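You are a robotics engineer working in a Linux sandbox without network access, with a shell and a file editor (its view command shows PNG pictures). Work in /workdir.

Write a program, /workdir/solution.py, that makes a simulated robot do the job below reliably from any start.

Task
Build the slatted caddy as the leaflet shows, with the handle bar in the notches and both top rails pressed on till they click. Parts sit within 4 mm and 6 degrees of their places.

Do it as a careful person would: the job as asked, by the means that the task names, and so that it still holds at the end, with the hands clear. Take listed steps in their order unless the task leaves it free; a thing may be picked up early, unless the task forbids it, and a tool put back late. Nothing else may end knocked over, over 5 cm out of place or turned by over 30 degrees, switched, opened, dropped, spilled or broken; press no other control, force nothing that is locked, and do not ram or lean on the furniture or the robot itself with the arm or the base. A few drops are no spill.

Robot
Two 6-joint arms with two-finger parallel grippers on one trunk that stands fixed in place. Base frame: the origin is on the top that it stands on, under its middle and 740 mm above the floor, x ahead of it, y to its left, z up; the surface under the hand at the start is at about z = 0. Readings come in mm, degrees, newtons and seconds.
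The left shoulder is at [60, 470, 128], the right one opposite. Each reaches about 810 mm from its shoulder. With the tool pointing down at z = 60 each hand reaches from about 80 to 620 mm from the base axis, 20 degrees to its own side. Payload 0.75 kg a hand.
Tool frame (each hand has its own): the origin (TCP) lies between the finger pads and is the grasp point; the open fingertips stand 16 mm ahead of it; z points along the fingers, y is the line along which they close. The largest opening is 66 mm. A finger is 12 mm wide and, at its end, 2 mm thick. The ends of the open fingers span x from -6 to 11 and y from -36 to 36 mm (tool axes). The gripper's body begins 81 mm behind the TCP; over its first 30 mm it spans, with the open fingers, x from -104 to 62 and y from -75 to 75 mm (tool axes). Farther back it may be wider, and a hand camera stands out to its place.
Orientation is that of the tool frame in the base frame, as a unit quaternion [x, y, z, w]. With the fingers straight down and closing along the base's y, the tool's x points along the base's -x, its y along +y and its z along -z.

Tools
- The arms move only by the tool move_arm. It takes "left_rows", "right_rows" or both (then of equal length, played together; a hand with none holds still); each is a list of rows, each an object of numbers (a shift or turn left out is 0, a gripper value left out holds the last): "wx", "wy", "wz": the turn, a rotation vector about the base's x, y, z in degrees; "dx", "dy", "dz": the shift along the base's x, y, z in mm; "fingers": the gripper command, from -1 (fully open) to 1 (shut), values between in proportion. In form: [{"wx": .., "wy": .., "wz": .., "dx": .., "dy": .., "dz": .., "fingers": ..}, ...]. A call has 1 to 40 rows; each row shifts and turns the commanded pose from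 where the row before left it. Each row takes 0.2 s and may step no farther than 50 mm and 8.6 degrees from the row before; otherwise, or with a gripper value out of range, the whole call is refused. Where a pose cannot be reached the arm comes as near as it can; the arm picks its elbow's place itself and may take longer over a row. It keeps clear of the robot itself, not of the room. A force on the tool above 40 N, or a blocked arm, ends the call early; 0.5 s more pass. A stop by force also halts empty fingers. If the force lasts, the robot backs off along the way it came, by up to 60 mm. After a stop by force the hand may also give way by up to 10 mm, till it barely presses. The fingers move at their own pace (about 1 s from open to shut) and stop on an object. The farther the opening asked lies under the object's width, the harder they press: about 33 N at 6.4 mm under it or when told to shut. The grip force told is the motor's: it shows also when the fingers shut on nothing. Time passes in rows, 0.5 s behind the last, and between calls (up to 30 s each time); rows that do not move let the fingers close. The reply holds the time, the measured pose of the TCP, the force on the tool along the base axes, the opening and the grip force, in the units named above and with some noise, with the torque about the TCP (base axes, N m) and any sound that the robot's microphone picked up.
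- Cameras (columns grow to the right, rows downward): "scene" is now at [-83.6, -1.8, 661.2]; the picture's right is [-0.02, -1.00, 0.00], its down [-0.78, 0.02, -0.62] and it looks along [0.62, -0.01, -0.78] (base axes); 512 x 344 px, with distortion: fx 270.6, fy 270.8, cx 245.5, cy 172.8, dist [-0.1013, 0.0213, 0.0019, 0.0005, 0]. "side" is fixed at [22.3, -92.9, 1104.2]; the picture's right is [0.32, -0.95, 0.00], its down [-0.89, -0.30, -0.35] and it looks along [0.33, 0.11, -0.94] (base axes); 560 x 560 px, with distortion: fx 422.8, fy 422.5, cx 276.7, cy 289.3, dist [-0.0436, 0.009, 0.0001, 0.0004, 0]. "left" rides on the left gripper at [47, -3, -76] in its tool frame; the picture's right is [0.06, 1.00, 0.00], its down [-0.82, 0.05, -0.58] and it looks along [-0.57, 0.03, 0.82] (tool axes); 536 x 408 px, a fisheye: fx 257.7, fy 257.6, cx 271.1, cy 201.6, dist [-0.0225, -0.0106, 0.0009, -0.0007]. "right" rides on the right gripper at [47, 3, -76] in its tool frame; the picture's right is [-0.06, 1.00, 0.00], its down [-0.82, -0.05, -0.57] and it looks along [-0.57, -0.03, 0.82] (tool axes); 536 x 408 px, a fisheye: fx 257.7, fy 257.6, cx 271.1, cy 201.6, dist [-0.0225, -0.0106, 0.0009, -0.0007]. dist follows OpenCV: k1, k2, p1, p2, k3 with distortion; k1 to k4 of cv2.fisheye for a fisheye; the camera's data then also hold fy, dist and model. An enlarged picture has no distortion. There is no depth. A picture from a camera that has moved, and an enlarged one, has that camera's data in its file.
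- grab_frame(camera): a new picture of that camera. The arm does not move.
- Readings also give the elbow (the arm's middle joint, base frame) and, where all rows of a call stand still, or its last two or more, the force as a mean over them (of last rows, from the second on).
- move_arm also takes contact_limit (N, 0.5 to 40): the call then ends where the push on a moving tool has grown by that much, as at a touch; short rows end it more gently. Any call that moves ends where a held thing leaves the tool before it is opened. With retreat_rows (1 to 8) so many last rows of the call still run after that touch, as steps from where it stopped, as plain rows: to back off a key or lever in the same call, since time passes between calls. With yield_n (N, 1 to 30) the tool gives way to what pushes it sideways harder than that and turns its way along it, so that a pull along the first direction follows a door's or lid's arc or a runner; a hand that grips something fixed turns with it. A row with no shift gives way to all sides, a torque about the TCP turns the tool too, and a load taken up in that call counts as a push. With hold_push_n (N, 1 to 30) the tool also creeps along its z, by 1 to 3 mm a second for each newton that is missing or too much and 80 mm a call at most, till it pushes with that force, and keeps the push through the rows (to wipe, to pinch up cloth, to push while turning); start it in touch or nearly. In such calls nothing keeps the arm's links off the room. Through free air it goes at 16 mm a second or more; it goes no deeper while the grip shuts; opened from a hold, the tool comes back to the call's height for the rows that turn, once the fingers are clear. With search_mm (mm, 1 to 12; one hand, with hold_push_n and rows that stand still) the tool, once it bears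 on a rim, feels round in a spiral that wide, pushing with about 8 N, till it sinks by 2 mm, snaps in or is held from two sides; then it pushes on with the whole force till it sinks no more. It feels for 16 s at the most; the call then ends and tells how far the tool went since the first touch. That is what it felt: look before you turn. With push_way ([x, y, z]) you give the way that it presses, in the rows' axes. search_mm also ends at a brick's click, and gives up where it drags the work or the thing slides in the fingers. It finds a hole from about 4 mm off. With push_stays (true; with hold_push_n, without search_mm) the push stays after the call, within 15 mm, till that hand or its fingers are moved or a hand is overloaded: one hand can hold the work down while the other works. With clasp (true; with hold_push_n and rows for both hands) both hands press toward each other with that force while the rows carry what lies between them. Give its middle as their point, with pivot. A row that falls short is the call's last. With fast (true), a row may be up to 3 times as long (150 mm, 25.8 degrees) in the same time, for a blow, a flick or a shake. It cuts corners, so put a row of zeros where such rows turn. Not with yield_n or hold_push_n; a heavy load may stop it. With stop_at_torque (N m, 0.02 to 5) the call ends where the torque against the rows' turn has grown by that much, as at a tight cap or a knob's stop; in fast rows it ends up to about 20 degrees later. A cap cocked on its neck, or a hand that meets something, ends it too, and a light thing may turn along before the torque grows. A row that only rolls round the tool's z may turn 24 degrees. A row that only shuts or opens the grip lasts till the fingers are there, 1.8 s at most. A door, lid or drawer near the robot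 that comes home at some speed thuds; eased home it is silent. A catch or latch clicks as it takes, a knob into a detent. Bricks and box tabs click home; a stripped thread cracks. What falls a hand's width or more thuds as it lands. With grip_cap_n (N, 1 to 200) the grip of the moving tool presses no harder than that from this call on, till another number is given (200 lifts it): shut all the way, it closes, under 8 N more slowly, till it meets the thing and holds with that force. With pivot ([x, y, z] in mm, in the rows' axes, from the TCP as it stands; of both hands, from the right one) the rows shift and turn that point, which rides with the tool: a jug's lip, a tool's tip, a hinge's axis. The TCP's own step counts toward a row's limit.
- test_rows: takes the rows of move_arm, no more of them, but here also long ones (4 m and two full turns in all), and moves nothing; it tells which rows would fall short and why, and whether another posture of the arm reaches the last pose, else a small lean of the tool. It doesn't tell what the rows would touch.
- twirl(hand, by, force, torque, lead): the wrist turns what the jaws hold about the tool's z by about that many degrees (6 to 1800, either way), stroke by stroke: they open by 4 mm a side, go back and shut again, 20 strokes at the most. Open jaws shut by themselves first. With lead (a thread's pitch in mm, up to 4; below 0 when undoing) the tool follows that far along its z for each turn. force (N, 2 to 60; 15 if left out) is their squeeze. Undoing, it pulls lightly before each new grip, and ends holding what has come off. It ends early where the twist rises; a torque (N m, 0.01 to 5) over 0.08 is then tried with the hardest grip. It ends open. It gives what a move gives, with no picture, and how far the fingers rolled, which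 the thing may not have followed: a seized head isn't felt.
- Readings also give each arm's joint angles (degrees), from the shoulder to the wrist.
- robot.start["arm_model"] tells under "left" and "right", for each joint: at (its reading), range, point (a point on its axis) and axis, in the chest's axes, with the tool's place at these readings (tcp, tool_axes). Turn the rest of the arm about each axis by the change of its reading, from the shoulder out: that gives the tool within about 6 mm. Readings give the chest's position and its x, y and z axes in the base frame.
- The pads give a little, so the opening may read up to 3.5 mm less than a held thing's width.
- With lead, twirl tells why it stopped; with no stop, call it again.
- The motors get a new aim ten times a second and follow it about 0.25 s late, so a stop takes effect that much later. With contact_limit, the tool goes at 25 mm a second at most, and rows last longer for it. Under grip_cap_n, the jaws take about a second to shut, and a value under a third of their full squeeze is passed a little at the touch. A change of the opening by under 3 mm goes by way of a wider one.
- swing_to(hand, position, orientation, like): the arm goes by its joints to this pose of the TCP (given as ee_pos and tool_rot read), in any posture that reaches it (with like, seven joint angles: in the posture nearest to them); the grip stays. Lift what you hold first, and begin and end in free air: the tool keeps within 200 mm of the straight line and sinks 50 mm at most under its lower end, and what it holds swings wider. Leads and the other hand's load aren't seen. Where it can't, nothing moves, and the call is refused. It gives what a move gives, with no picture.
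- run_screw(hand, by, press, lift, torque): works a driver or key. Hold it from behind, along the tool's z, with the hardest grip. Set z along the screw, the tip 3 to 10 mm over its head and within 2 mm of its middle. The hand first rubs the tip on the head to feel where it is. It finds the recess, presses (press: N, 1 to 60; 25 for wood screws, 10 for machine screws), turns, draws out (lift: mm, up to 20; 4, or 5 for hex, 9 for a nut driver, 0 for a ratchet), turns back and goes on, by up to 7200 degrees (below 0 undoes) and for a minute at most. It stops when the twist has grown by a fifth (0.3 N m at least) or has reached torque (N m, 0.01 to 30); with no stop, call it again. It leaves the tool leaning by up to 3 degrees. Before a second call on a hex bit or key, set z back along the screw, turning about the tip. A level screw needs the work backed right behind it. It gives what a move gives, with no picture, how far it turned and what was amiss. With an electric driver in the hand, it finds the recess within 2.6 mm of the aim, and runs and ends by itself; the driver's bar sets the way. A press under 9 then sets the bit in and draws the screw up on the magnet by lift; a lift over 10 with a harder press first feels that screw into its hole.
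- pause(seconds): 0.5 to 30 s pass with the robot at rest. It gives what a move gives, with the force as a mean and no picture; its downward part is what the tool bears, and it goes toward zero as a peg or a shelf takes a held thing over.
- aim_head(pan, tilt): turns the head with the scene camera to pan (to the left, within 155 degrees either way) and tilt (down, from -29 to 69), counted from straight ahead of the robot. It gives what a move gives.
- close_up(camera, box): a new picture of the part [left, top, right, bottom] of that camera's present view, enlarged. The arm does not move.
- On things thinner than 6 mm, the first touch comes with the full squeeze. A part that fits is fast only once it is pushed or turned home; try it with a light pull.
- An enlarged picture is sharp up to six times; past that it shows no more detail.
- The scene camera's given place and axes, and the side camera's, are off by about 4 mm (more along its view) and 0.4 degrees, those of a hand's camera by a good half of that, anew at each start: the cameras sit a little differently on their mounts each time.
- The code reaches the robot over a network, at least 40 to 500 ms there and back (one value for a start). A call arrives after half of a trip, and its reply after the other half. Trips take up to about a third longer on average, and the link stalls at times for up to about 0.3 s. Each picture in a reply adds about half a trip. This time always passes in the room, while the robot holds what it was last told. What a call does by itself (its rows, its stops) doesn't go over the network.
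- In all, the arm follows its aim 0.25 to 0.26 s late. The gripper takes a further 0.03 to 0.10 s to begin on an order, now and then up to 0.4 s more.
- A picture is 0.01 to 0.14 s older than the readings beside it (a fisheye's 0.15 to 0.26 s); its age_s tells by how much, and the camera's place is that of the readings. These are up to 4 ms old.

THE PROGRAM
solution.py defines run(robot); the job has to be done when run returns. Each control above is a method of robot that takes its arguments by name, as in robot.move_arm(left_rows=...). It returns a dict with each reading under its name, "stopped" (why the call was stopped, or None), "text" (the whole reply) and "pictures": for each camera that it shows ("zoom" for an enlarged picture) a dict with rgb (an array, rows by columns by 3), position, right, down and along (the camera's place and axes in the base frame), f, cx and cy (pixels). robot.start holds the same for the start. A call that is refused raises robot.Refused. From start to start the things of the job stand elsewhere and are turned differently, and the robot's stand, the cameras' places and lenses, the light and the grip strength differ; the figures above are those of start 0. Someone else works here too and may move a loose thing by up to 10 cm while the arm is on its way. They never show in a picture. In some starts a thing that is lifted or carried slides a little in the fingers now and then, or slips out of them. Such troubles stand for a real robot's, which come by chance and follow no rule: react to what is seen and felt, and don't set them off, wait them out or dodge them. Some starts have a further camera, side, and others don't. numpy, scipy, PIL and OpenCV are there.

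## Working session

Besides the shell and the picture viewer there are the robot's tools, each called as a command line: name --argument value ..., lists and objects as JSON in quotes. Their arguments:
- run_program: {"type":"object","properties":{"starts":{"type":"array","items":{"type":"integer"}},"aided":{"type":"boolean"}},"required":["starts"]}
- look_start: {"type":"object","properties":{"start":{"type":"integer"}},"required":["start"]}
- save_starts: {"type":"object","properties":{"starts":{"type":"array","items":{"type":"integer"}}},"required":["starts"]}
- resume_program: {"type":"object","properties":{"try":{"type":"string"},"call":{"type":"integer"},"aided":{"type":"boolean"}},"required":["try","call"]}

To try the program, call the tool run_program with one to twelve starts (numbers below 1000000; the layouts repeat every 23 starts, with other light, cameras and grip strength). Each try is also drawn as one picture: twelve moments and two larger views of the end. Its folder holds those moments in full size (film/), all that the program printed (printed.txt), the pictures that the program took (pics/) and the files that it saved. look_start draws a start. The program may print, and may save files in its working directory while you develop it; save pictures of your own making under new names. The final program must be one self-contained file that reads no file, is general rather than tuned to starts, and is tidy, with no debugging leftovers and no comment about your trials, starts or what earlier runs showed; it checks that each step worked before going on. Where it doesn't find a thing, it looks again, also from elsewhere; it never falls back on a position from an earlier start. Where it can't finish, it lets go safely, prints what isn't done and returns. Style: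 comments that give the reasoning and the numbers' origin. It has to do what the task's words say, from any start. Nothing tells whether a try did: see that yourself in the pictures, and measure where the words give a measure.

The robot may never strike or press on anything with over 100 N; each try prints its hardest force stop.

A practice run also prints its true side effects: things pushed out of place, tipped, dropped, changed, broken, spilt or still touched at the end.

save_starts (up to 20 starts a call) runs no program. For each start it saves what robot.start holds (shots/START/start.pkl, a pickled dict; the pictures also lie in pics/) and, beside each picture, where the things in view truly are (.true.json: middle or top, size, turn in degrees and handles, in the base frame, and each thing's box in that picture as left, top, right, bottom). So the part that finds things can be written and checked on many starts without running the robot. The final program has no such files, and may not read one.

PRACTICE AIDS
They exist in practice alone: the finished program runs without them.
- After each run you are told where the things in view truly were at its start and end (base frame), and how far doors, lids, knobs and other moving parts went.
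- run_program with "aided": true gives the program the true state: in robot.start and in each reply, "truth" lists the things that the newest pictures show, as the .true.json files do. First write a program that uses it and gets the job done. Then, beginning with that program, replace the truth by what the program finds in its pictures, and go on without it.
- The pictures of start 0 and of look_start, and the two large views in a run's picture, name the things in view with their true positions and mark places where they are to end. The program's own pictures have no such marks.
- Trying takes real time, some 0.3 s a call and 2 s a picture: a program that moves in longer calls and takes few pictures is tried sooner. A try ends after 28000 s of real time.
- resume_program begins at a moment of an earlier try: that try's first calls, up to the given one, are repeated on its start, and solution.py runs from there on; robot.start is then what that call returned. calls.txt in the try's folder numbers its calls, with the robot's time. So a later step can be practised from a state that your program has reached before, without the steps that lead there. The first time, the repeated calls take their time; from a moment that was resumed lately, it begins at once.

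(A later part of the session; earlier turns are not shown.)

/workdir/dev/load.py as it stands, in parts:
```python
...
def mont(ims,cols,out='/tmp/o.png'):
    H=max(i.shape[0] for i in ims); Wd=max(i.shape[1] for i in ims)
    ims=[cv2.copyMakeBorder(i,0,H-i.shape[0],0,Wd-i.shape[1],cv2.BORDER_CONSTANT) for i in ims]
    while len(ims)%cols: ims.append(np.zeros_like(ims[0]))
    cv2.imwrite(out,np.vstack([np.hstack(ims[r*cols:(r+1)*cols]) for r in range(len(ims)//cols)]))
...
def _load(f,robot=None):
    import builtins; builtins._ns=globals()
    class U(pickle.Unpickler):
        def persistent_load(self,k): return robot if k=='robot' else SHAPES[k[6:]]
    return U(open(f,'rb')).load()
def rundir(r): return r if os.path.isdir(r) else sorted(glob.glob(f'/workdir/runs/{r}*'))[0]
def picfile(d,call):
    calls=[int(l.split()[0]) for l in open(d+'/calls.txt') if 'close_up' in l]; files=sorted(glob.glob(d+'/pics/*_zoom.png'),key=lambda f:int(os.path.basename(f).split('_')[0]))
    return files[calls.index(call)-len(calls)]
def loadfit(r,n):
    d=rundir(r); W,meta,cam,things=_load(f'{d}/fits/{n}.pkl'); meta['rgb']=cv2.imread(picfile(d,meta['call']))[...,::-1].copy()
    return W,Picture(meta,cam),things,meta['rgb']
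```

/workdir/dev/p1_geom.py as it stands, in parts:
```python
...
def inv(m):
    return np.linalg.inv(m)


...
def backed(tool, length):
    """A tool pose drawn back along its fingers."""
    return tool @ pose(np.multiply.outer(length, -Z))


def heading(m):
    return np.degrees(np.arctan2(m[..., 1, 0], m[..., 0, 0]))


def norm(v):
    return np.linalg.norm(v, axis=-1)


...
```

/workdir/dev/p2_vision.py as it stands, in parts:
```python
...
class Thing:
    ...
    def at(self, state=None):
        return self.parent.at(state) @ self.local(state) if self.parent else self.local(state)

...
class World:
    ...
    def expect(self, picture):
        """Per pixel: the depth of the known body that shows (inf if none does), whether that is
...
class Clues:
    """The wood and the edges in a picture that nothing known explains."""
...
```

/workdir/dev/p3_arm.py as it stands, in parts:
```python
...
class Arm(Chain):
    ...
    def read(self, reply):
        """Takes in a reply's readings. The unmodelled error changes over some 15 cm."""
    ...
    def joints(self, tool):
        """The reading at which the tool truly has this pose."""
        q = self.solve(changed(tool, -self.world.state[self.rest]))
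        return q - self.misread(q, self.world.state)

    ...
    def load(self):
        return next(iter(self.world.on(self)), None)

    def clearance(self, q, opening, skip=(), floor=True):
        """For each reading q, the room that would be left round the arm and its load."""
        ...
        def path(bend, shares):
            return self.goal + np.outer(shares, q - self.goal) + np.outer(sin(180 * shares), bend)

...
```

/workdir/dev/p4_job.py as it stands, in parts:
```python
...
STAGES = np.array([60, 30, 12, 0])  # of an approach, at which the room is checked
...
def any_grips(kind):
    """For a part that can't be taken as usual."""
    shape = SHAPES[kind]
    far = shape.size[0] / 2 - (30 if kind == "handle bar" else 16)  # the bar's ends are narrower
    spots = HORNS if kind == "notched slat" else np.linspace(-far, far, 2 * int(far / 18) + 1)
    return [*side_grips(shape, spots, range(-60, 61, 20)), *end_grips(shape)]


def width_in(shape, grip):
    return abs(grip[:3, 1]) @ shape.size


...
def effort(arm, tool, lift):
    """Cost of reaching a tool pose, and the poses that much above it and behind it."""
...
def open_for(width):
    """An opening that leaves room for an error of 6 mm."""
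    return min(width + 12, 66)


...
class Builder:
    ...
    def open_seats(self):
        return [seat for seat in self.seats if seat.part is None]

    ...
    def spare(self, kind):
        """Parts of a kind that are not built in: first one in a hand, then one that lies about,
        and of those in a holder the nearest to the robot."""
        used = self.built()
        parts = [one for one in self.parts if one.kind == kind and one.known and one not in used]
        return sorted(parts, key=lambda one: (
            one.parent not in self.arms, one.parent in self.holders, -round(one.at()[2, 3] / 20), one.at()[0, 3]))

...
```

run_program --starts '[7,8,10,11,12,14,15,16]' --aided true

```text
start 7: the program ran to its end; ended at 1271 s after 635 calls; force stops 0; side effects: none; picture: runs/032_start7/film.png
truly, at the start (base frame, mm): caddy base middle [277.0, -65.0, 59.0], turned -173.0 degrees; long side slat middle [124.0, 191.0, 31.0], turned -72.0 degrees; plain end slat middle [378.0, -270.0, 31.0], turned -90.0 degrees; long side slat middle [174.0, 207.0, 31.0], turned -72.0 degrees; plain end slat middle [326.0, -270.0, 31.0], turned -90.0 degrees; long side slat middle [223.0, 224.0, 31.0], turned -72.0 degrees; notched end slat middle [274.0, -270.0, 31.0], turned -90.0 degrees; long side slat middle [272.0, 240.0, 31.0], turned -72.0 degrees; notched end slat middle [222.0, -270.0, 31.0], turned -90.0 degrees; handle bar middle [406.0, 311.0, 9.0], turned 61.0 degrees; top rail middle [47.0, -239.0, 8.0], turned -82.0 degrees; top rail middle [312.0, -396.0, 8.0], turned 89.0 degrees; leaflet middle [551.0, -55.0, 133.0], turned -97.0 degrees; slat holder middle [198.0, 216.0, 10.0], turned -72.0 degrees; slat holder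 middle [300.0, -270.0, 10.0], turned -90.0 degrees
truly, at the end (base frame, mm): caddy base middle [174.0, -78.0, 59.0], turned 161.0 degrees; long side slat middle [193.0, -20.0, 39.0], turned -19.0 degrees; plain end slat middle [79.0, -45.0, 39.0], turned 71.0 degrees; long side slat middle [155.0, -137.0, 39.0], turned -19.0 degrees; plain end slat middle [269.0, -109.0, 39.0], turned -108.0 degrees; long side slat middle [154.0, -136.0, 84.0], turned -19.0 degrees; notched end slat middle [79.0, -45.0, 84.0], turned -109.0 degrees; long side slat middle [193.0, -19.0, 84.0], turned -18.0 degrees; notched end slat middle [269.0, -110.0, 84.0], turned 71.0 degrees; handle bar middle [175.0, -78.0, 97.0], turned 161.0 degrees; top rail middle [271.0, -111.0, 114.0], turned 162.0 degrees; top rail middle [76.0, -45.0, 114.0], turned -19.0 degrees; slat holder middle [299.0, -270.0, 10.0], turned -90.0 degrees; slat holder middle [199.0, 216.0, 10.0], turned -72.0 degrees
Setback: the left arm was held up (induced drop).
Setback: the left arm was held up (stopped in row 12 (left hand): the held thing left the tool; the commanded pose is now the measured one).
Setback: the left arm was held up (induced drop).
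Setback: shoved.
Setback: the right arm was held up (induced drop).
The caddy is built.
real 1307s cpu 216s

start 8: the program ran to its end; ended at 1054 s after 490 calls; force stops 0; side effects: none; picture: runs/032_start8/film.png
truly, at the start (base frame, mm): caddy base middle [213.0, -52.0, 59.0], turned -24.0 degrees; long side slat middle [208.0, 185.0, 31.0], turned -69.0 degrees; plain end slat middle [299.0, -261.0, 31.0], turned -82.0 degrees; long side slat middle [257.0, 203.0, 31.0], turned -69.0 degrees; plain end slat middle [247.0, -268.0, 31.0], turned -82.0 degrees; long side slat middle [305.0, 221.0, 31.0], turned -69.0 degrees; notched end slat middle [196.0, -275.0, 31.0], turned -82.0 degrees; long side slat middle [354.0, 240.0, 31.0], turned -69.0 degrees; notched end slat middle [144.0, -281.0, 31.0], turned -82.0 degrees; handle bar middle [473.0, 349.0, 9.0], turned 94.0 degrees; top rail middle [353.0, -368.0, 8.0], turned -86.0 degrees; top rail middle [339.0, -469.0, 8.0], turned -80.0 degrees; leaflet middle [544.0, -49.0, 133.0], turned -91.0 degrees; slat holder middle [281.0, 212.0, 10.0], turned -69.0 degrees; slat holder middle [222.0, -271.0, 10.0], turned -82.0 degrees
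truly, at the end (base frame, mm): caddy base middle [286.0, -14.0, 59.0], turned -21.0 degrees; long side slat middle [310.0, 44.0, 39.0], turned -21.0 degrees; plain end slat middle [193.0, 22.0, 39.0], turned 70.0 degrees; long side slat middle [264.0, -73.0, 39.0], turned -21.0 degrees; plain end slat middle [380.0, -49.0, 39.0], turned -111.0 degrees; long side slat middle [309.0, 44.0, 84.0], turned -21.0 degrees; notched end slat middle [380.0, -51.0, 84.0], turned 69.0 degrees; long side slat middle [265.0, -73.0, 84.0], turned -21.0 degrees; notched end slat middle [192.0, 21.0, 84.0], turned 69.0 degrees; handle bar middle [286.0, -15.0, 97.0], turned 159.0 degrees; top rail middle [383.0, -51.0, 114.0], turned 159.0 degrees; top rail middle [190.0, 22.0, 114.0], turned -20.0 degrees; slat holder middle [222.0, -271.0, 10.0], turned -82.0 degrees; slat holder middle [281.0, 212.0, 10.0], turned -69.0 degrees
Setback: the long slat is not as it was gripped.
Setback: the left arm can't reach so far.
Setback: the long slat is not as it was gripped.
Setback: shoved.
The caddy is built.
real 1082s cpu 135s

start 10: the program ran to its end; ended at 664 s after 292 calls; force stops 0; side effects: none; picture: runs/032_start10/film.png
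truly, at the start (base frame, mm): caddy base middle [187.0, -56.0, 59.0], turned 106.0 degrees; long side slat middle [123.0, 305.0, 31.0], turned -124.0 degrees; plain end slat middle [278.0, -270.0, 31.0], turned -90.0 degrees; long side slat middle [166.0, 276.0, 31.0], turned -124.0 degrees; plain end slat middle [226.0, -270.0, 31.0], turned -90.0 degrees; long side slat middle [209.0, 247.0, 31.0], turned -124.0 degrees; notched end slat middle [174.0, -270.0, 31.0], turned -90.0 degrees; long side slat middle [252.0, 218.0, 31.0], turned -124.0 degrees; notched end slat middle [122.0, -270.0, 31.0], turned -90.0 degrees; handle bar middle [352.0, 205.0, 9.0], turned -89.0 degrees; top rail middle [276.0, -365.0, 8.0], turned -88.0 degrees; top rail middle [355.0, -504.0, 8.0], turned -163.0 degrees; leaflet middle [519.0, -85.0, 133.0], turned -90.0 degrees; slat holder middle [187.0, 261.0, 10.0], turned -124.0 degrees; slat holder middle [200.0, -270.0, 10.0], turned -90.0 degrees
truly, at the end (base frame, mm): caddy base middle [187.0, -57.0, 59.0], turned 106.0 degrees; long side slat middle [246.0, -39.0, 39.0], turned 106.0 degrees; plain end slat middle [161.0, 40.0, 39.0], turned 16.0 degrees; long side slat middle [187.0, -57.0, 22.0], turned 85.0 degrees; plain end slat middle [215.0, -153.0, 39.0], turned -164.0 degrees; long side slat middle [127.0, -75.0, 39.0], turned 106.0 degrees; notched end slat middle [174.0, -270.0, 31.0], turned -90.0 degrees; long side slat middle [247.0, -41.0, 84.0], turned -75.0 degrees; notched end slat middle [122.0, -270.0, 31.0], turned -90.0 degrees; handle bar middle [352.0, 205.0, 9.0], turned -89.0 degrees; top rail middle [276.0, -365.0, 8.0], turned -88.0 degrees; top rail middle [355.0, -504.0, 8.0], turned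 -163.0 degrees; slat holder middle [200.0, -270.0, 10.0], turned -90.0 degrees; slat holder middle [187.0, 262.0, 10.0], turned -124.0 degrees
Setback: the left arm was held up (induced drop).
Setback: the left arm was held up (induced drop).
Setback: no hand can take the long slat to its place.
Setback: no hand can take the long slat to its place.
Setback: no hand can take the long slat to its place.
Setback: no hand can take the long slat to its place.
Setback: no hand can take the long slat to its place.
Setback: no hand can take the long slat to its place.
Setback: no hand can take the long slat to its place.
Setback: no hand can take the long slat to its place.
Setback: no hand can take the long slat to its place.
Not done. Not in place: long slat, notched slat, notched slat, handle bar, top rail, top rail
real 899s cpu 206s

start 11: the program ran to its end; ended at 1161 s after 550 calls; force stops 0; side effects: none; picture: runs/032_start11/film.png
truly, at the start (base frame, mm): caddy base middle [358.0, -3.0, 59.0], turned 0.0 degrees; long side slat middle [109.0, 215.0, 31.0], turned -99.0 degrees; plain end slat middle [373.0, -157.0, 31.0], turned -91.0 degrees; long side slat middle [161.0, 207.0, 31.0], turned -99.0 degrees; plain end slat middle [321.0, -156.0, 31.0], turned -91.0 degrees; long side slat middle [212.0, 199.0, 31.0], turned -99.0 degrees; notched end slat middle [269.0, -155.0, 31.0], turned -91.0 degrees; long side slat middle [263.0, 191.0, 31.0], turned -99.0 degrees; notched end slat middle [217.0, -155.0, 31.0], turned -91.0 degrees; handle bar middle [360.0, 323.0, 9.0], turned 81.0 degrees; top rail middle [379.0, -297.0, 8.0], turned -97.0 degrees; top rail middle [371.0, -388.0, 8.0], turned -102.0 degrees; slat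 holder middle [295.0, -156.0, 10.0], turned -91.0 degrees; slat holder middle [186.0, 203.0, 10.0], turned -99.0 degrees; leaflet middle [624.0, 112.0, 133.0], turned -90.0 degrees
truly, at the end (base frame, mm): caddy base middle [246.0, -1.0, 59.0], turned -8.0 degrees; long side slat middle [254.0, 60.0, 39.0], turned 171.0 degrees; plain end slat middle [346.0, -16.0, 39.0], turned 82.0 degrees; long side slat middle [257.0, 60.0, 84.0], turned -8.0 degrees; plain end slat middle [147.0, 15.0, 39.0], turned -98.0 degrees; long side slat middle [239.0, -63.0, 39.0], turned -8.0 degrees; notched end slat middle [345.0, -17.0, 84.0], turned -99.0 degrees; long side slat middle [238.0, -63.0, 84.0], turned -9.0 degrees; notched end slat middle [147.0, 14.0, 84.0], turned -98.0 degrees; handle bar middle [246.0, -2.0, 97.0], turned 171.0 degrees; top rail middle [348.0, -16.0, 114.0], turned 172.0 degrees; top rail middle [144.0, 14.0, 114.0], turned -8.0 degrees
Setback: the left arm was held up (induced drop).
Setback: shoved.
Setback: the right arm was held up (induced drop).
The caddy is built.
real 1272s cpu 289s

start 12: the program ran to its end; ended at 1330 s after 593 calls; force stops 0; side effects: none; picture: runs/032_start12/film.png
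truly, at the start (base frame, mm): caddy base middle [295.0, -19.0, 59.0], turned 78.0 degrees; long side slat middle [219.0, 226.0, 31.0], turned -83.0 degrees; plain end slat middle [368.0, -276.0, 31.0], turned -90.0 degrees; long side slat middle [270.0, 232.0, 31.0], turned -83.0 degrees; plain end slat middle [316.0, -276.0, 31.0], turned -90.0 degrees; long side slat middle [322.0, 238.0, 31.0], turned -83.0 degrees; notched end slat middle [264.0, -276.0, 31.0], turned -90.0 degrees; long side slat middle [374.0, 244.0, 31.0], turned -83.0 degrees; notched end slat middle [212.0, -275.0, 31.0], turned -90.0 degrees; handle bar middle [529.0, 323.0, 9.0], turned -165.0 degrees; top rail middle [251.0, -402.0, 8.0], turned -84.0 degrees; top rail middle [232.0, -540.0, 8.0], turned -121.0 degrees; slat holder middle [296.0, 235.0, 10.0], turned -83.0 degrees; leaflet middle [573.0, -28.0, 133.0], turned -88.0 degrees; slat holder middle [290.0, -276.0, 10.0], turned -90.0 degrees
truly, at the end (base frame, mm): caddy base middle [284.0, -6.0, 59.0], turned 109.0 degrees; long side slat middle [343.0, 15.0, 39.0], turned -71.0 degrees; plain end slat middle [252.0, 89.0, 39.0], turned 19.0 degrees; long side slat middle [225.0, -28.0, 39.0], turned -71.0 degrees; plain end slat middle [316.0, -101.0, 39.0], turned -161.0 degrees; long side slat middle [343.0, 12.0, 84.0], turned 109.0 degrees; notched end slat middle [251.0, 89.0, 84.0], turned 19.0 degrees; long side slat middle [225.0, -26.0, 84.0], turned 109.0 degrees; notched end slat middle [315.0, -102.0, 84.0], turned -161.0 degrees; handle bar middle [283.0, -7.0, 97.0], turned 109.0 degrees; top rail middle [251.0, 91.0, 114.0], turned -71.0 degrees; top rail middle [317.0, -104.0, 114.0], turned 109.0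 degrees; slat holder middle [290.0, -276.0, 10.0], turned -90.0 degrees; slat holder middle [296.0, 235.0, 10.0], turned -83.0 degrees
Setback: the left arm was held up (induced drop).
Setback: the left arm was held up (induced drop).
Setback: the left arm was held up (induced drop).
Setback: shoved.
The caddy is built.
real 1264s cpu 194s

start 14: the program ran to its end; ended at 3325 s after 1559 calls; force stops 0; side effects: none; picture: runs/032_start14/film.png
truly, at the start (base frame, mm): caddy base middle [235.0, -89.0, 59.0], turned 123.0 degrees; long side slat middle [151.0, 179.0, 31.0], turned -88.0 degrees; plain end slat middle [353.0, -320.0, 31.0], turned -91.0 degrees; long side slat middle [203.0, 180.0, 31.0], turned -88.0 degrees; plain end slat middle [302.0, -319.0, 31.0], turned -91.0 degrees; long side slat middle [255.0, 182.0, 31.0], turned -88.0 degrees; notched end slat middle [250.0, -318.0, 31.0], turned -91.0 degrees; long side slat middle [307.0, 183.0, 31.0], turned -88.0 degrees; notched end slat middle [198.0, -317.0, 31.0], turned -91.0 degrees; handle bar middle [369.0, 189.0, 9.0], turned 94.0 degrees; top rail middle [307.0, -428.0, 8.0], turned -83.0 degrees; top rail middle [333.0, -539.0, 8.0], turned 125.0 degrees; slat holder middle [229.0, 181.0, 10.0], turned -88.0 degrees; slat holder middle [276.0, -318.0, 10.0], turned -91.0 degrees; leaflet middle [585.0, -138.0, 133.0], turned -91.0 degrees
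truly, at the end (base frame, mm): caddy base middle [194.0, -84.0, 59.0], turned 99.0 degrees; long side slat middle [255.0, -76.0, 39.0], turned 99.0 degrees; plain end slat middle [177.0, 15.0, 39.0], turned 8.0 degrees; long side slat middle [132.0, -93.0, 39.0], turned -81.0 degrees; plain end slat middle [208.0, -183.0, 39.0], turned -171.0 degrees; long side slat middle [255.0, -75.0, 84.0], turned 99.0 degrees; notched end slat middle [191.0, -54.0, 22.0], turned 130.0 degrees; long side slat middle [132.0, -92.0, 84.0], turned 99.0 degrees; notched end slat middle [209.0, -183.0, 84.0], turned -171.0 degrees; handle bar middle [439.0, 80.0, 9.0], turned 108.0 degrees; top rail middle [307.0, -428.0, 8.0], turned -83.0 degrees; top rail middle [333.0, -539.0, 8.0], turned 125.0 degrees; slat holder middle [275.0, -318.0, 10.0], turned -91.0 degrees
Setback: shoved.
Setback: the right arm was held up (induced drop).
Setback: the notched slat gets no nearer to its place.
Setback: the notched slat gets no nearer to its place.
Setback: the notched slat gets no nearer to its place.
Setback: the notched slat gets no nearer to its place.
Setback: the notched slat gets no nearer to its place.
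Setback: the notched slat gets no nearer to its place.
Setback: the notched slat is not where it was.
Setback: no hand can take the notched slat to its place.
Not done. Not in place: notched slat, handle bar, top rail, top rail
real 2756s cpu 767s

start 15: the program ran to its end; ended at 1457 s after 620 calls; force stops 0; side effects: none; picture: runs/032_start15/film.png
truly, at the start (base frame, mm): caddy base middle [196.0, 30.0, 59.0], turned 12.0 degrees; long side slat middle [171.0, 246.0, 31.0], turned -77.0 degrees; plain end slat middle [416.0, -193.0, 31.0], turned -90.0 degrees; long side slat middle [222.0, 257.0, 31.0], turned -77.0 degrees; plain end slat middle [364.0, -193.0, 31.0], turned -90.0 degrees; long side slat middle [273.0, 269.0, 31.0], turned -77.0 degrees; notched end slat middle [312.0, -193.0, 31.0], turned -90.0 degrees; long side slat middle [324.0, 281.0, 31.0], turned -77.0 degrees; notched end slat middle [260.0, -194.0, 31.0], turned -90.0 degrees; handle bar middle [487.0, 318.0, 9.0], turned -67.0 degrees; top rail middle [385.0, -332.0, 8.0], turned -79.0 degrees; top rail middle [343.0, -450.0, 8.0], turned 57.0 degrees; leaflet middle [567.0, -22.0, 133.0], turned -90.0 degrees; slat holder middle [338.0, -193.0, 10.0], turned -90.0 degrees; slat holder middle [247.0, 263.0, 10.0], turned -77.0 degrees
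truly, at the end (base frame, mm): caddy base middle [324.0, 9.0, 59.0], turned -49.0 degrees; long side slat middle [372.0, 49.0, 39.0], turned -49.0 degrees; plain end slat middle [258.0, 84.0, 39.0], turned -139.0 degrees; long side slat middle [277.0, -32.0, 39.0], turned 131.0 degrees; plain end slat middle [391.0, -66.0, 39.0], turned 41.0 degrees; long side slat middle [372.0, 49.0, 84.0], turned 131.0 degrees; notched end slat middle [258.0, 84.0, 84.0], turned -139.0 degrees; long side slat middle [277.0, -32.0, 84.0], turned 131.0 degrees; notched end slat middle [390.0, -67.0, 84.0], turned -139.0 degrees; handle bar middle [325.0, 7.0, 97.0], turned -49.0 degrees; top rail middle [392.0, -68.0, 114.0], turned 131.0 degrees; top rail middle [256.0, 86.0, 114.0], turned 131.0 degrees; slat holder middle [247.0, 263.0, 10.0], turned -77.0 degrees
Setback: the right arm was held up (induced drop).
Setback: the right arm was held up (induced drop).
Setback: the long slat has slipped out of the fingers.
Setback: the right arm was held up (induced drop).
Setback: shoved.
The caddy is built.
real 1403s cpu 237s

start 16: the program ran to its end; ended at 1337 s after 506 calls; force stops 0; side effects: none; picture: runs/032_start16/film.png
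truly, at the start (base frame, mm): caddy base middle [213.0, -37.0, 59.0], turned 9.0 degrees; long side slat middle [174.0, 211.0, 31.0], turned -106.0 degrees; plain end slat middle [378.0, -263.0, 31.0], turned -80.0 degrees; long side slat middle [224.0, 196.0, 31.0], turned -106.0 degrees; plain end slat middle [327.0, -272.0, 31.0], turned -80.0 degrees; long side slat middle [274.0, 181.0, 31.0], turned -106.0 degrees; notched end slat middle [275.0, -281.0, 31.0], turned -80.0 degrees; long side slat middle [324.0, 167.0, 31.0], turned -106.0 degrees; notched end slat middle [224.0, -291.0, 31.0], turned -80.0 degrees; handle bar middle [435.0, -59.0, 9.0], turned 98.0 degrees; top rail middle [485.0, -391.0, 8.0], turned 175.0 degrees; top rail middle [345.0, -471.0, 8.0], turned 124.0 degrees; slat holder middle [249.0, 189.0, 10.0], turned -106.0 degrees; slat holder middle [301.0, -277.0, 10.0], turned -80.0 degrees; leaflet middle [621.0, 38.0, 133.0], turned -93.0 degrees
truly, at the end (base frame, mm): caddy base middle [222.0, -29.0, 59.0], turned -35.0 degrees; long side slat middle [258.0, 21.0, 39.0], turned 145.0 degrees; plain end slat middle [140.0, 29.0, 39.0], turned 55.0 degrees; long side slat middle [187.0, -81.0, 39.0], turned -35.0 degrees; plain end slat middle [304.0, -86.0, 39.0], turned -125.0 degrees; long side slat middle [257.0, 22.0, 84.0], turned 145.0 degrees; notched end slat middle [140.0, 28.0, 84.0], turned -125.0 degrees; long side slat middle [187.0, -81.0, 84.0], turned -35.0 degrees; notched end slat middle [305.0, -85.0, 84.0], turned 55.0 degrees; handle bar middle [223.0, -29.0, 97.0], turned 145.0 degrees; top rail middle [352.0, -107.0, 78.0], turned -125.0 degrees; top rail middle [306.0, -88.0, 114.0], turned -35.0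 degrees; slat holder middle [302.0, -276.0, 10.0], turned -80.0 degrees
Setback: shoved.
Setback: the left arm was held up (induced drop).
Setback: the right arm was held up (induced drop).
Setback: the right arm was held up (induced drop).
Setback: no hand can take the top rail to its place.
Setback: no hand can take the top rail to its place.
Setback: no hand can take the top rail to its place.
Setback: no hand can take the top rail to its place.
Setback: no hand can take the top rail to its place.
Setback: no hand can take the top rail to its place.
Setback: no hand can take the top rail to its place.
Setback: no hand can take the top rail to its place.
Not done. Not in place: top rail
real 1378s cpu 350s
```

```bash
cd /workdir; for s in 10 14 16; do echo == $s; grep -E "INDUCED|RECOVER|TROUBLE|NUDGE|PASS|SWUNG|SHOVE|\] slide|PLAN pick" runs/032_start$s/dbg.txt | cut -c1-150 | awk '/INDUCED/{n=NR} {a[NR]=$0} END{for(i=n-1;i<=NR&&i<n+13;i++)print a[i]}'; done; ls runs/032_start10/film | tail -4; python - <<'EOF'
import cv2,glob,numpy as np,os
ims=[]
for s in (10,14,16):
    fs=sorted(glob.glob(f'/workdir/runs/032_start{s}/pics/*_zoom.png'),key=lambda f:int(os.path.basename(f).split('_')[0]))
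    hand=[f for f in fs if cv2.imread(f).shape[0]>500][-1]
    head=[f for f in fs[-8:] if cv2.imread(f).shape[0]<500][0:]
    im=cv2.imread(hand)[:,:512]
    ims.append(im)
    f=sorted(glob.glob(f'/workdir/runs/032_start{s}/film/*'))[-1]; print(f)
    e=cv2.imread(f); h,w=e.shape[:2]; ims[-1]=np.vstack([im,cv2.resize(e[int(h*.25):int(h*.85),int(w*.25):int(w*.8)],(512,380))])
cv2.imwrite('/tmp/o.png',np.hstack(ims))
EOF
```

```text
== 10
[89 227s] PLAN pick long slat left [-35.    0.   12.5] [ 0.  0. -1.] [-0.  0. -1.]
[102 259s] INDUCED 11.900000000000006 [116.0, -37.6, 177.1]
[102 259s] TROUBLE the left arm was held up (induced drop)
[120 295s] RECOVER found long slat [190.7 -55.5  20.5] [ 0.  1. -0.] 1.0000000000000002
[122 295s] PLAN pick long slat left [-35.    0.   12.5] [ 0.  0. -1.] [-0. -0. -1.]
[151 381s] PLAN pick end slat right [ 0.   0.  12.5] [ 0. -0. -1.] [ 0.  0. -1.]
[179 448s] PLAN pick end slat right [ 0.   0.  12.5] [ 0.1 -0.  -1. ] [ 0.  -0.1 -1. ]
[206 506s] PLAN pick long slat left [35.   0.  12.5] [-0.1 -0.  -1. ] [-0.1 -0.1 -1. ]
[238 582s] TROUBLE no hand can take the long slat to its place
[250 603s] TROUBLE no hand can take the long slat to its place
[256 603s] TROUBLE no hand can take the long slat to its place
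[262 603s] TROUBLE no hand can take the long slat to its place
[268 603s] TROUBLE no hand can take the long slat to its place
[274 603s] TROUBLE no hand can take the long slat to its place
== 14
[288 551s] PLAN pick notched slat right [-22.    0.   12.5] [ 0.  0. -1.] [ 0.  0. -1.]
[301 583s] INDUCED 8.899999999999977 [192.2, -55.1, 212.2]
[301 583s] TROUBLE the right arm was held up (induced drop)
[315 612s] RECOVER found notched slat [193.2 -71.   20.5] [-0. -1.  0.] 0.9892758206038377
[315 612s] NUDGE [  5.2 -29.6   0. ] right [  0.    0.   -1.  193.2 -71.   42.5] 5
[336 668s] RECOVER found notched slat [193.4 -70.6  20.7] [-0.  1.  0.] 0.9992742233282536
[336 668s] NUDGE [30.   1.7  0. ] left [  0.    0.   -1.  345.2 184.1  21.4] 0
[357 722s] NUDGE [  5.3 -29.5   0. ] left [  0.    0.   -1.  370.4 305.6  21.5] 0
[376 758s] NUDGE [  5.2 -29.6   0. ] left [  0.    0.   -1.  374.6 287.6  21.5] 0
[395 795s] NUDGE [  5.  -29.6   0. ] left [  0.    0.   -1.  379.  267.6  21.5] 0
[414 831s] NUDGE [10.  28.3  0. ] right [  0.    0.   -1.  194.1 -71.4  42.3] 5
[435 883s] RECOVER found notched slat [196.8 -64.1  20.4] [-0. -1.  0.] 0.9906476566029471
[435 883s] NUDGE [-29.6  -4.9   0. ] left [  0.    0.   -1.  429.8 131.4  21.6] 0
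[456 939s] NUDGE [-30.   -1.5   0. ] left [  0.    0.   -1.  401.7 126.   21.5] 0
== 16
[430 959s] PLAN pick top rail right [ 0.   0.  12.2] [-0.1 -0.  -1. ] [-0.  -0.1 -1. ]
[442 991s] INDUCED 12.100000000000023 [246.3, -30.8, 199.2]
[442 991s] TROUBLE the right arm was held up (induced drop)
[486 1197s] RECOVER found top rail [235.7  -6.1  34.3] [-0.   0.3 -1. ] 0.9208444987983094
[486 1197s] TROUBLE no hand can take the top rail to its place
[494 1238s] TROUBLE no hand can take the top rail to its place
[496 1238s] TROUBLE no hand can take the top rail to its place
[498 1238s] TROUBLE no hand can take the top rail to its place
[500 1238s] TROUBLE no hand can take the top rail to its place
[502 1238s] TROUBLE no hand can take the top rail to its place
[504 1238s] TROUBLE no hand can take the top rail to its place
[506 1238s] TROUBLE no hand can take the top rail to its place
08_376s.png
09_469s.png
10_552s.png
11_664s.png
/workdir/runs/032_start10/film/11_664s.png
/workdir/runs/032_start14/film/11_3325s.png
/workdir/runs/032_start16/film/11_1337s.png
```

View /tmp/o.png

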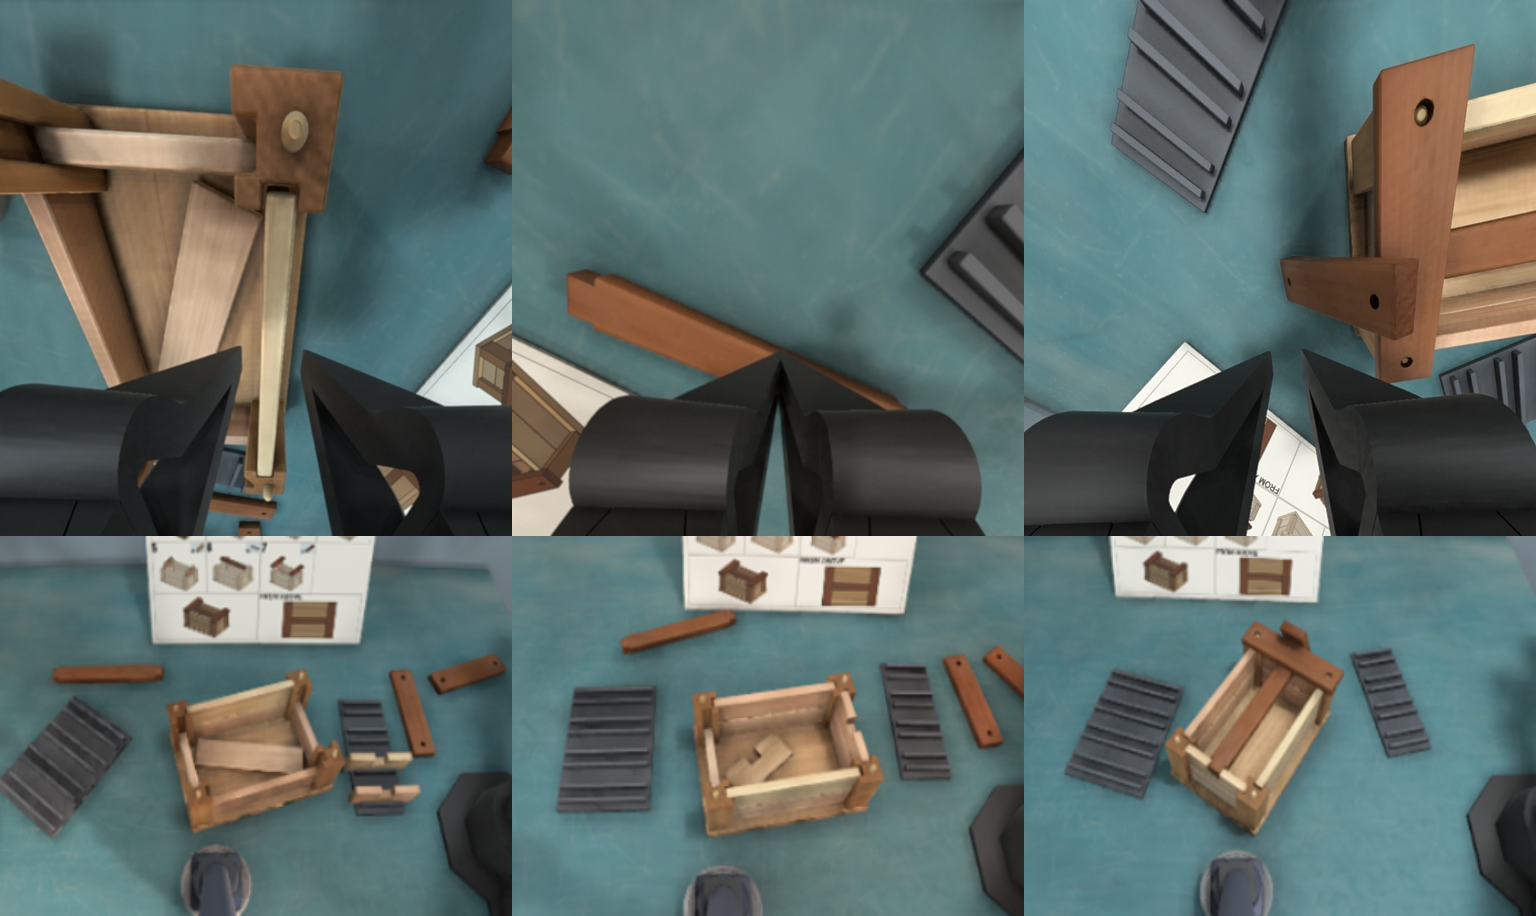

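```bash
cd /workdir && awk '/^\[44[2-9]|^\[4[5-8][0-9]/' runs/032_start16/dbg.txt | grep -E "fallen|top railx1" | cut -c1-260 | awk '/fallen/{print; next} {printf "%s:%s ", $4, $7} END{print ""}' | cut -c1-420; ls runs/032_start10/ck12* runs/032_start14/ck31* runs/032_start16/ff*; cat > /tmp/t3.py <<'EOF'
exec(open('/workdir/dev/load.py').read())
class R:
    def test_rows(s,**k): return {'text':'every row'}
for f in sys.argv[1:]:
    b=_load('/workdir/runs/'+f,R()); kind=b.open_seats()[0].kind; p=b.spare(kind)[0]
    print(f,kind,(inv(b.base.at())@p.at())[:3,3],heading(inv(b.base.at())@p.at()))
    rs=[]
    for (c,g),arm in product(any_grips(kind),b.arms):
        tool=p.at()@g
        if effort(arm,tool,55)<50:
            op=open_for(width_in(p.shape,g))
            rs.append((round(float(arm.clearance(arm.joints(backed(tool,STAGES+3)),op,[p,*b.arms]).min()),1),round(float(arm.clearance(arm.joints(backed(tool,STAGES)),op,[p,*b.arms]).min()),1),arm.side,g[:3,3].round().tolist()))
    print(sorted(rs)[::-1][:4])
EOF
python /tmp/t3.py 032_start10/ck120.pkl 032_start14/ck315.pkl
```

```text
scene:0.90 scene:0.00 scene:0.00 scene:0.73 scene:0.42 [457 1018s] fallen ([22.0, -376.0, 28.0], [0.0, 0.5, 0.9], 3334, 0) ([14.0, -377.0, 28.0], [-0.0, 0.5, 0.9], 3296, 0) ([10.0, -373.0, 34.0], [0.1, 0.5, 0.9], 3281, 0)
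[460 1035s] fallen ([126.0, -438.0, 41.0], [-0.0, 1.0, -0.0], 288, 0) ([-198.0, 94.0, 10.0], [0.0, -0.1, 1.0], 186, 0) ([-183.0, -180.0, 15.0], [0.0, 0.2, 1.0], 175, 0)
[463 1059s] fallen ([50.0, 391.0, 66.0], [-0.4, 0.5, 0.8], 3333, 0) ([50.0, 396.0, 57.0], [0.3, 0.5, -0.8], 3306, 0) ([4.0, 408.0, 81.0], [0.5, -0.2, 0.8], 3298, 0)
[466 1073s] fallen ([6.0, 419.0, 87.0], [0.6, 0.1, -0.8], 1613, 0) ([-25.0, 479.0, 27.0], [-0.0, -0.1, -1.0], 1582, 0) ([6.0, 420.0, 87.0], [-0.5, -0.0, -0.9], 1558, 0)
left:0.00 scene:0.20 scene:0.20 left:0.00 left:0.00 scene:0.32 scene:0.32 left:0.00 left:0.00 scene:0.25 scene:0.25 left:0.00 [471 1104s] fallen ([5.0, 418.0, 91.0], [0.7, 0.0, -0.7], 1375, 0) ([2.0, 426.0, 105.0], [0.9, 0.0, 0.5], 1365, 0) ([8.0, 414.0, 154.0], [-0.7, -0.3, 0.6], 1341, 0)
left:0.00 scene:0.18 scene:0.18 left:0.00 left:0.00 scene:0.11 scene:0.11 left:0.00 left:0.00 scene:0.06 scene:0.06 left:0.00 [476 1136s] fallen ([459.0, -64.0, 8.0], [0.0, -0.0, -1.0], 2032, 0) ([453.0, -71.0, 8.0], [0.0, 0.0, 1.0], 1988, 0) ([454.0, -61.0, 16.0], [0.1, 0.1, 1.0], 1953, 0)
right:0.47 scene:0.00 scene:0.00 right:0.47 right:0.44 scene:0.00 scene:0.00 right:0.44 right:0.44 scene:0.00 scene:0.00 right:0.44 [481 1167s] fallen ([190.0, -51.0, 52.0], [-0.1, -0.7, 0.7], 1425, 0) ([266.0, 40.0, 35.0], [0.0, 1.0, -0.1], 1356, 0) ([217.0, -10.0, 111.0], [-0.0, -0.6, 0.8], 1273, 0)
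left:1.00 scene:0.51 scene:0.57 left:1.00 left:0.35 scene:0.00 scene:0.00 left:0.35 left:0.87 scene:0.53 scene:0.54 left:0.87 [486 1197s] fallen ([318.0, -95.0, 135.0], [-0.8, 0.1, 0.5], 1354, 0) ([238.0, -1.0, 36.0], [-0.0, 0.3, -0.9], 1332, 0) ([243.0, 3.0, 56.0], [0.0, 0.9, -0.3], 1207, 0)
right:0.26 scene:0.95 scene:0.95 right:0.20 right:1.00 scene:0.92 
runs/032_start10/ck120.pkl
runs/032_start14/ck315.pkl
runs/032_start16/ff222.pkl
runs/032_start16/ff456.pkl
032_start10/ck120.pkl long slat [ 0.1  -0.34 19.84] 158.9058809396009
[(2.1, -0.9, 'right', [37.0, 12.0, -0.0]), (2.1, -0.9, 'right', [18.0, 12.0, -0.0]), (2.0, -1.0, 'left', [18.0, 12.0, -0.0]), (2.0, -1.0, 'left', [18.0, 12.0, -0.0])]
032_start14/ck315.pkl notched slat [14.95  0.08 20.18] -148.579574253393
[(-5.7, -5.7, 'right', [31.0, -12.0, 0.0]), (-5.8, -6.0, 'left', [-34.0, -14.0, 0.0]), (-5.9, -6.0, 'right', [-34.0, -14.0, 0.0]), (-5.9, -8.3, 'left', [28.0, -14.0, -0.0])]
```

```bash
cd /workdir && awk '/^\[44[2-9]|^\[45[0-7]/' runs/032_start16/dbg.txt | cut -c1-110 | grep -v "scene.*1.00" | head -16; cat > /tmp/v.py <<'EOF'
exec(open('/workdir/dev/load.py').read())
d=rundir(sys.argv[1]); ims=[]
for c in sys.argv[2:]:
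    im=cv2.imread(picfile(d,int(c))); im=cv2.resize(im,(int(im.shape[1]*346/im.shape[0]),346)); cv2.putText(im,c,(4,16),0,.6,(0,255,255),1); ims.append(im)
mont(ims,3)
EOF
python /tmp/v.py 032_start16 457 463 486
```

```text
[442 991s] INDUCED 12.100000000000023 [246.3, -30.8, 199.2]
[442 991s] TROUBLE the right arm was held up (induced drop)
[442 991s] checkpoint
[449 1006s]    fit294 scene basex11 0.97 d=0.1/0.0
[449 1006s]    fit295 scene top railx1 0.90 d=0.1/0.1
[449 1006s] SEATED top rail [-0.1  0.2  0.6 -0.1 -0.1  0.1] 0.9048566947951596
[450 1006s]    fit296 scene top railx1 0.00 d=0.0/0.0
[450 1006s]    fit297 scene top railx1 0.00 d=0.0/0.0
[452 1011s]    fit298 scene top railx1 0.73 d=0.0/0.0
[453 1011s]    fit299 scene top railx1 0.42 d=0.0/0.0
[457 1018s] fallen ([22.0, -376.0, 28.0], [0.0, 0.5, 0.9], 3334, 0) ([14.0, -377.0, 28.0], [-0.0, 0.5, 0.9], 3
```

View /tmp/o.png

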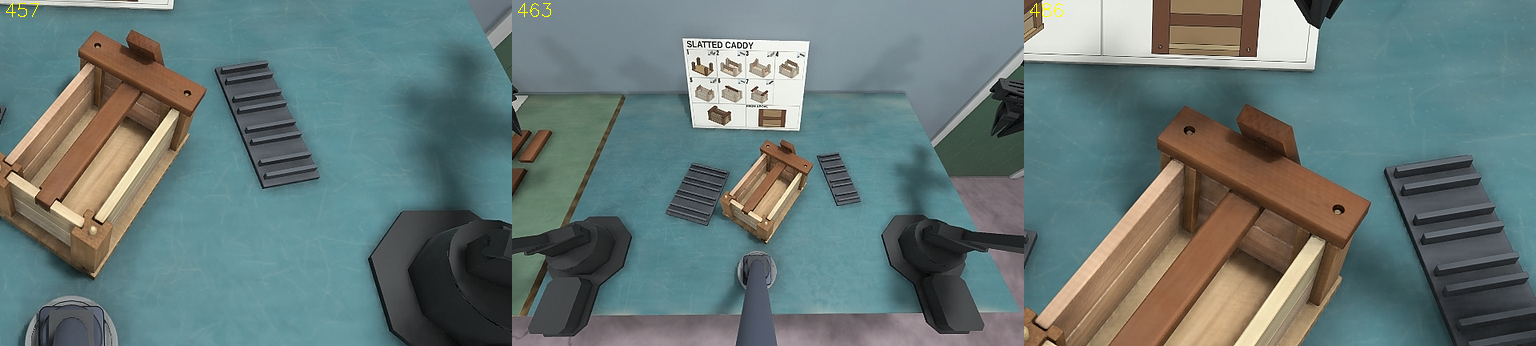

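```bash
cd /workdir && cat > /tmp/t4.py <<'EOF'
exec(open('/workdir/dev/load.py').read())
d=rundir('032_start16')
fs=sorted(glob.glob(d+'/fits/*.pkl'),key=lambda f:int(os.path.basename(f)[:-4]))
W,P,things,rgb=loadfit(d,296)
for t in things: t.nominal=None
depth,wooden,plain,tint=W.expect(P); C=Clues(W,P)
im=cv2.resize(rgb[...,::-1].copy(),None,fx=1.5,fy=1.5); m=cv2.resize(np.isfinite(depth).astype(np.uint8),im.shape[1::-1],interpolation=0)
im[cv2.Canny(m*255,50,100)>0]=(0,255,255)
e=np.dstack([norm(C.sharp[...,1:])*255,60*plain,C.sharp[...,0].clip(0)*255]).clip(0,255).astype(np.uint8)
mont([im,cv2.resize(e,im.shape[1::-1])],2)
EOF
python /tmp/t4.py
```

```text
(no output)
```

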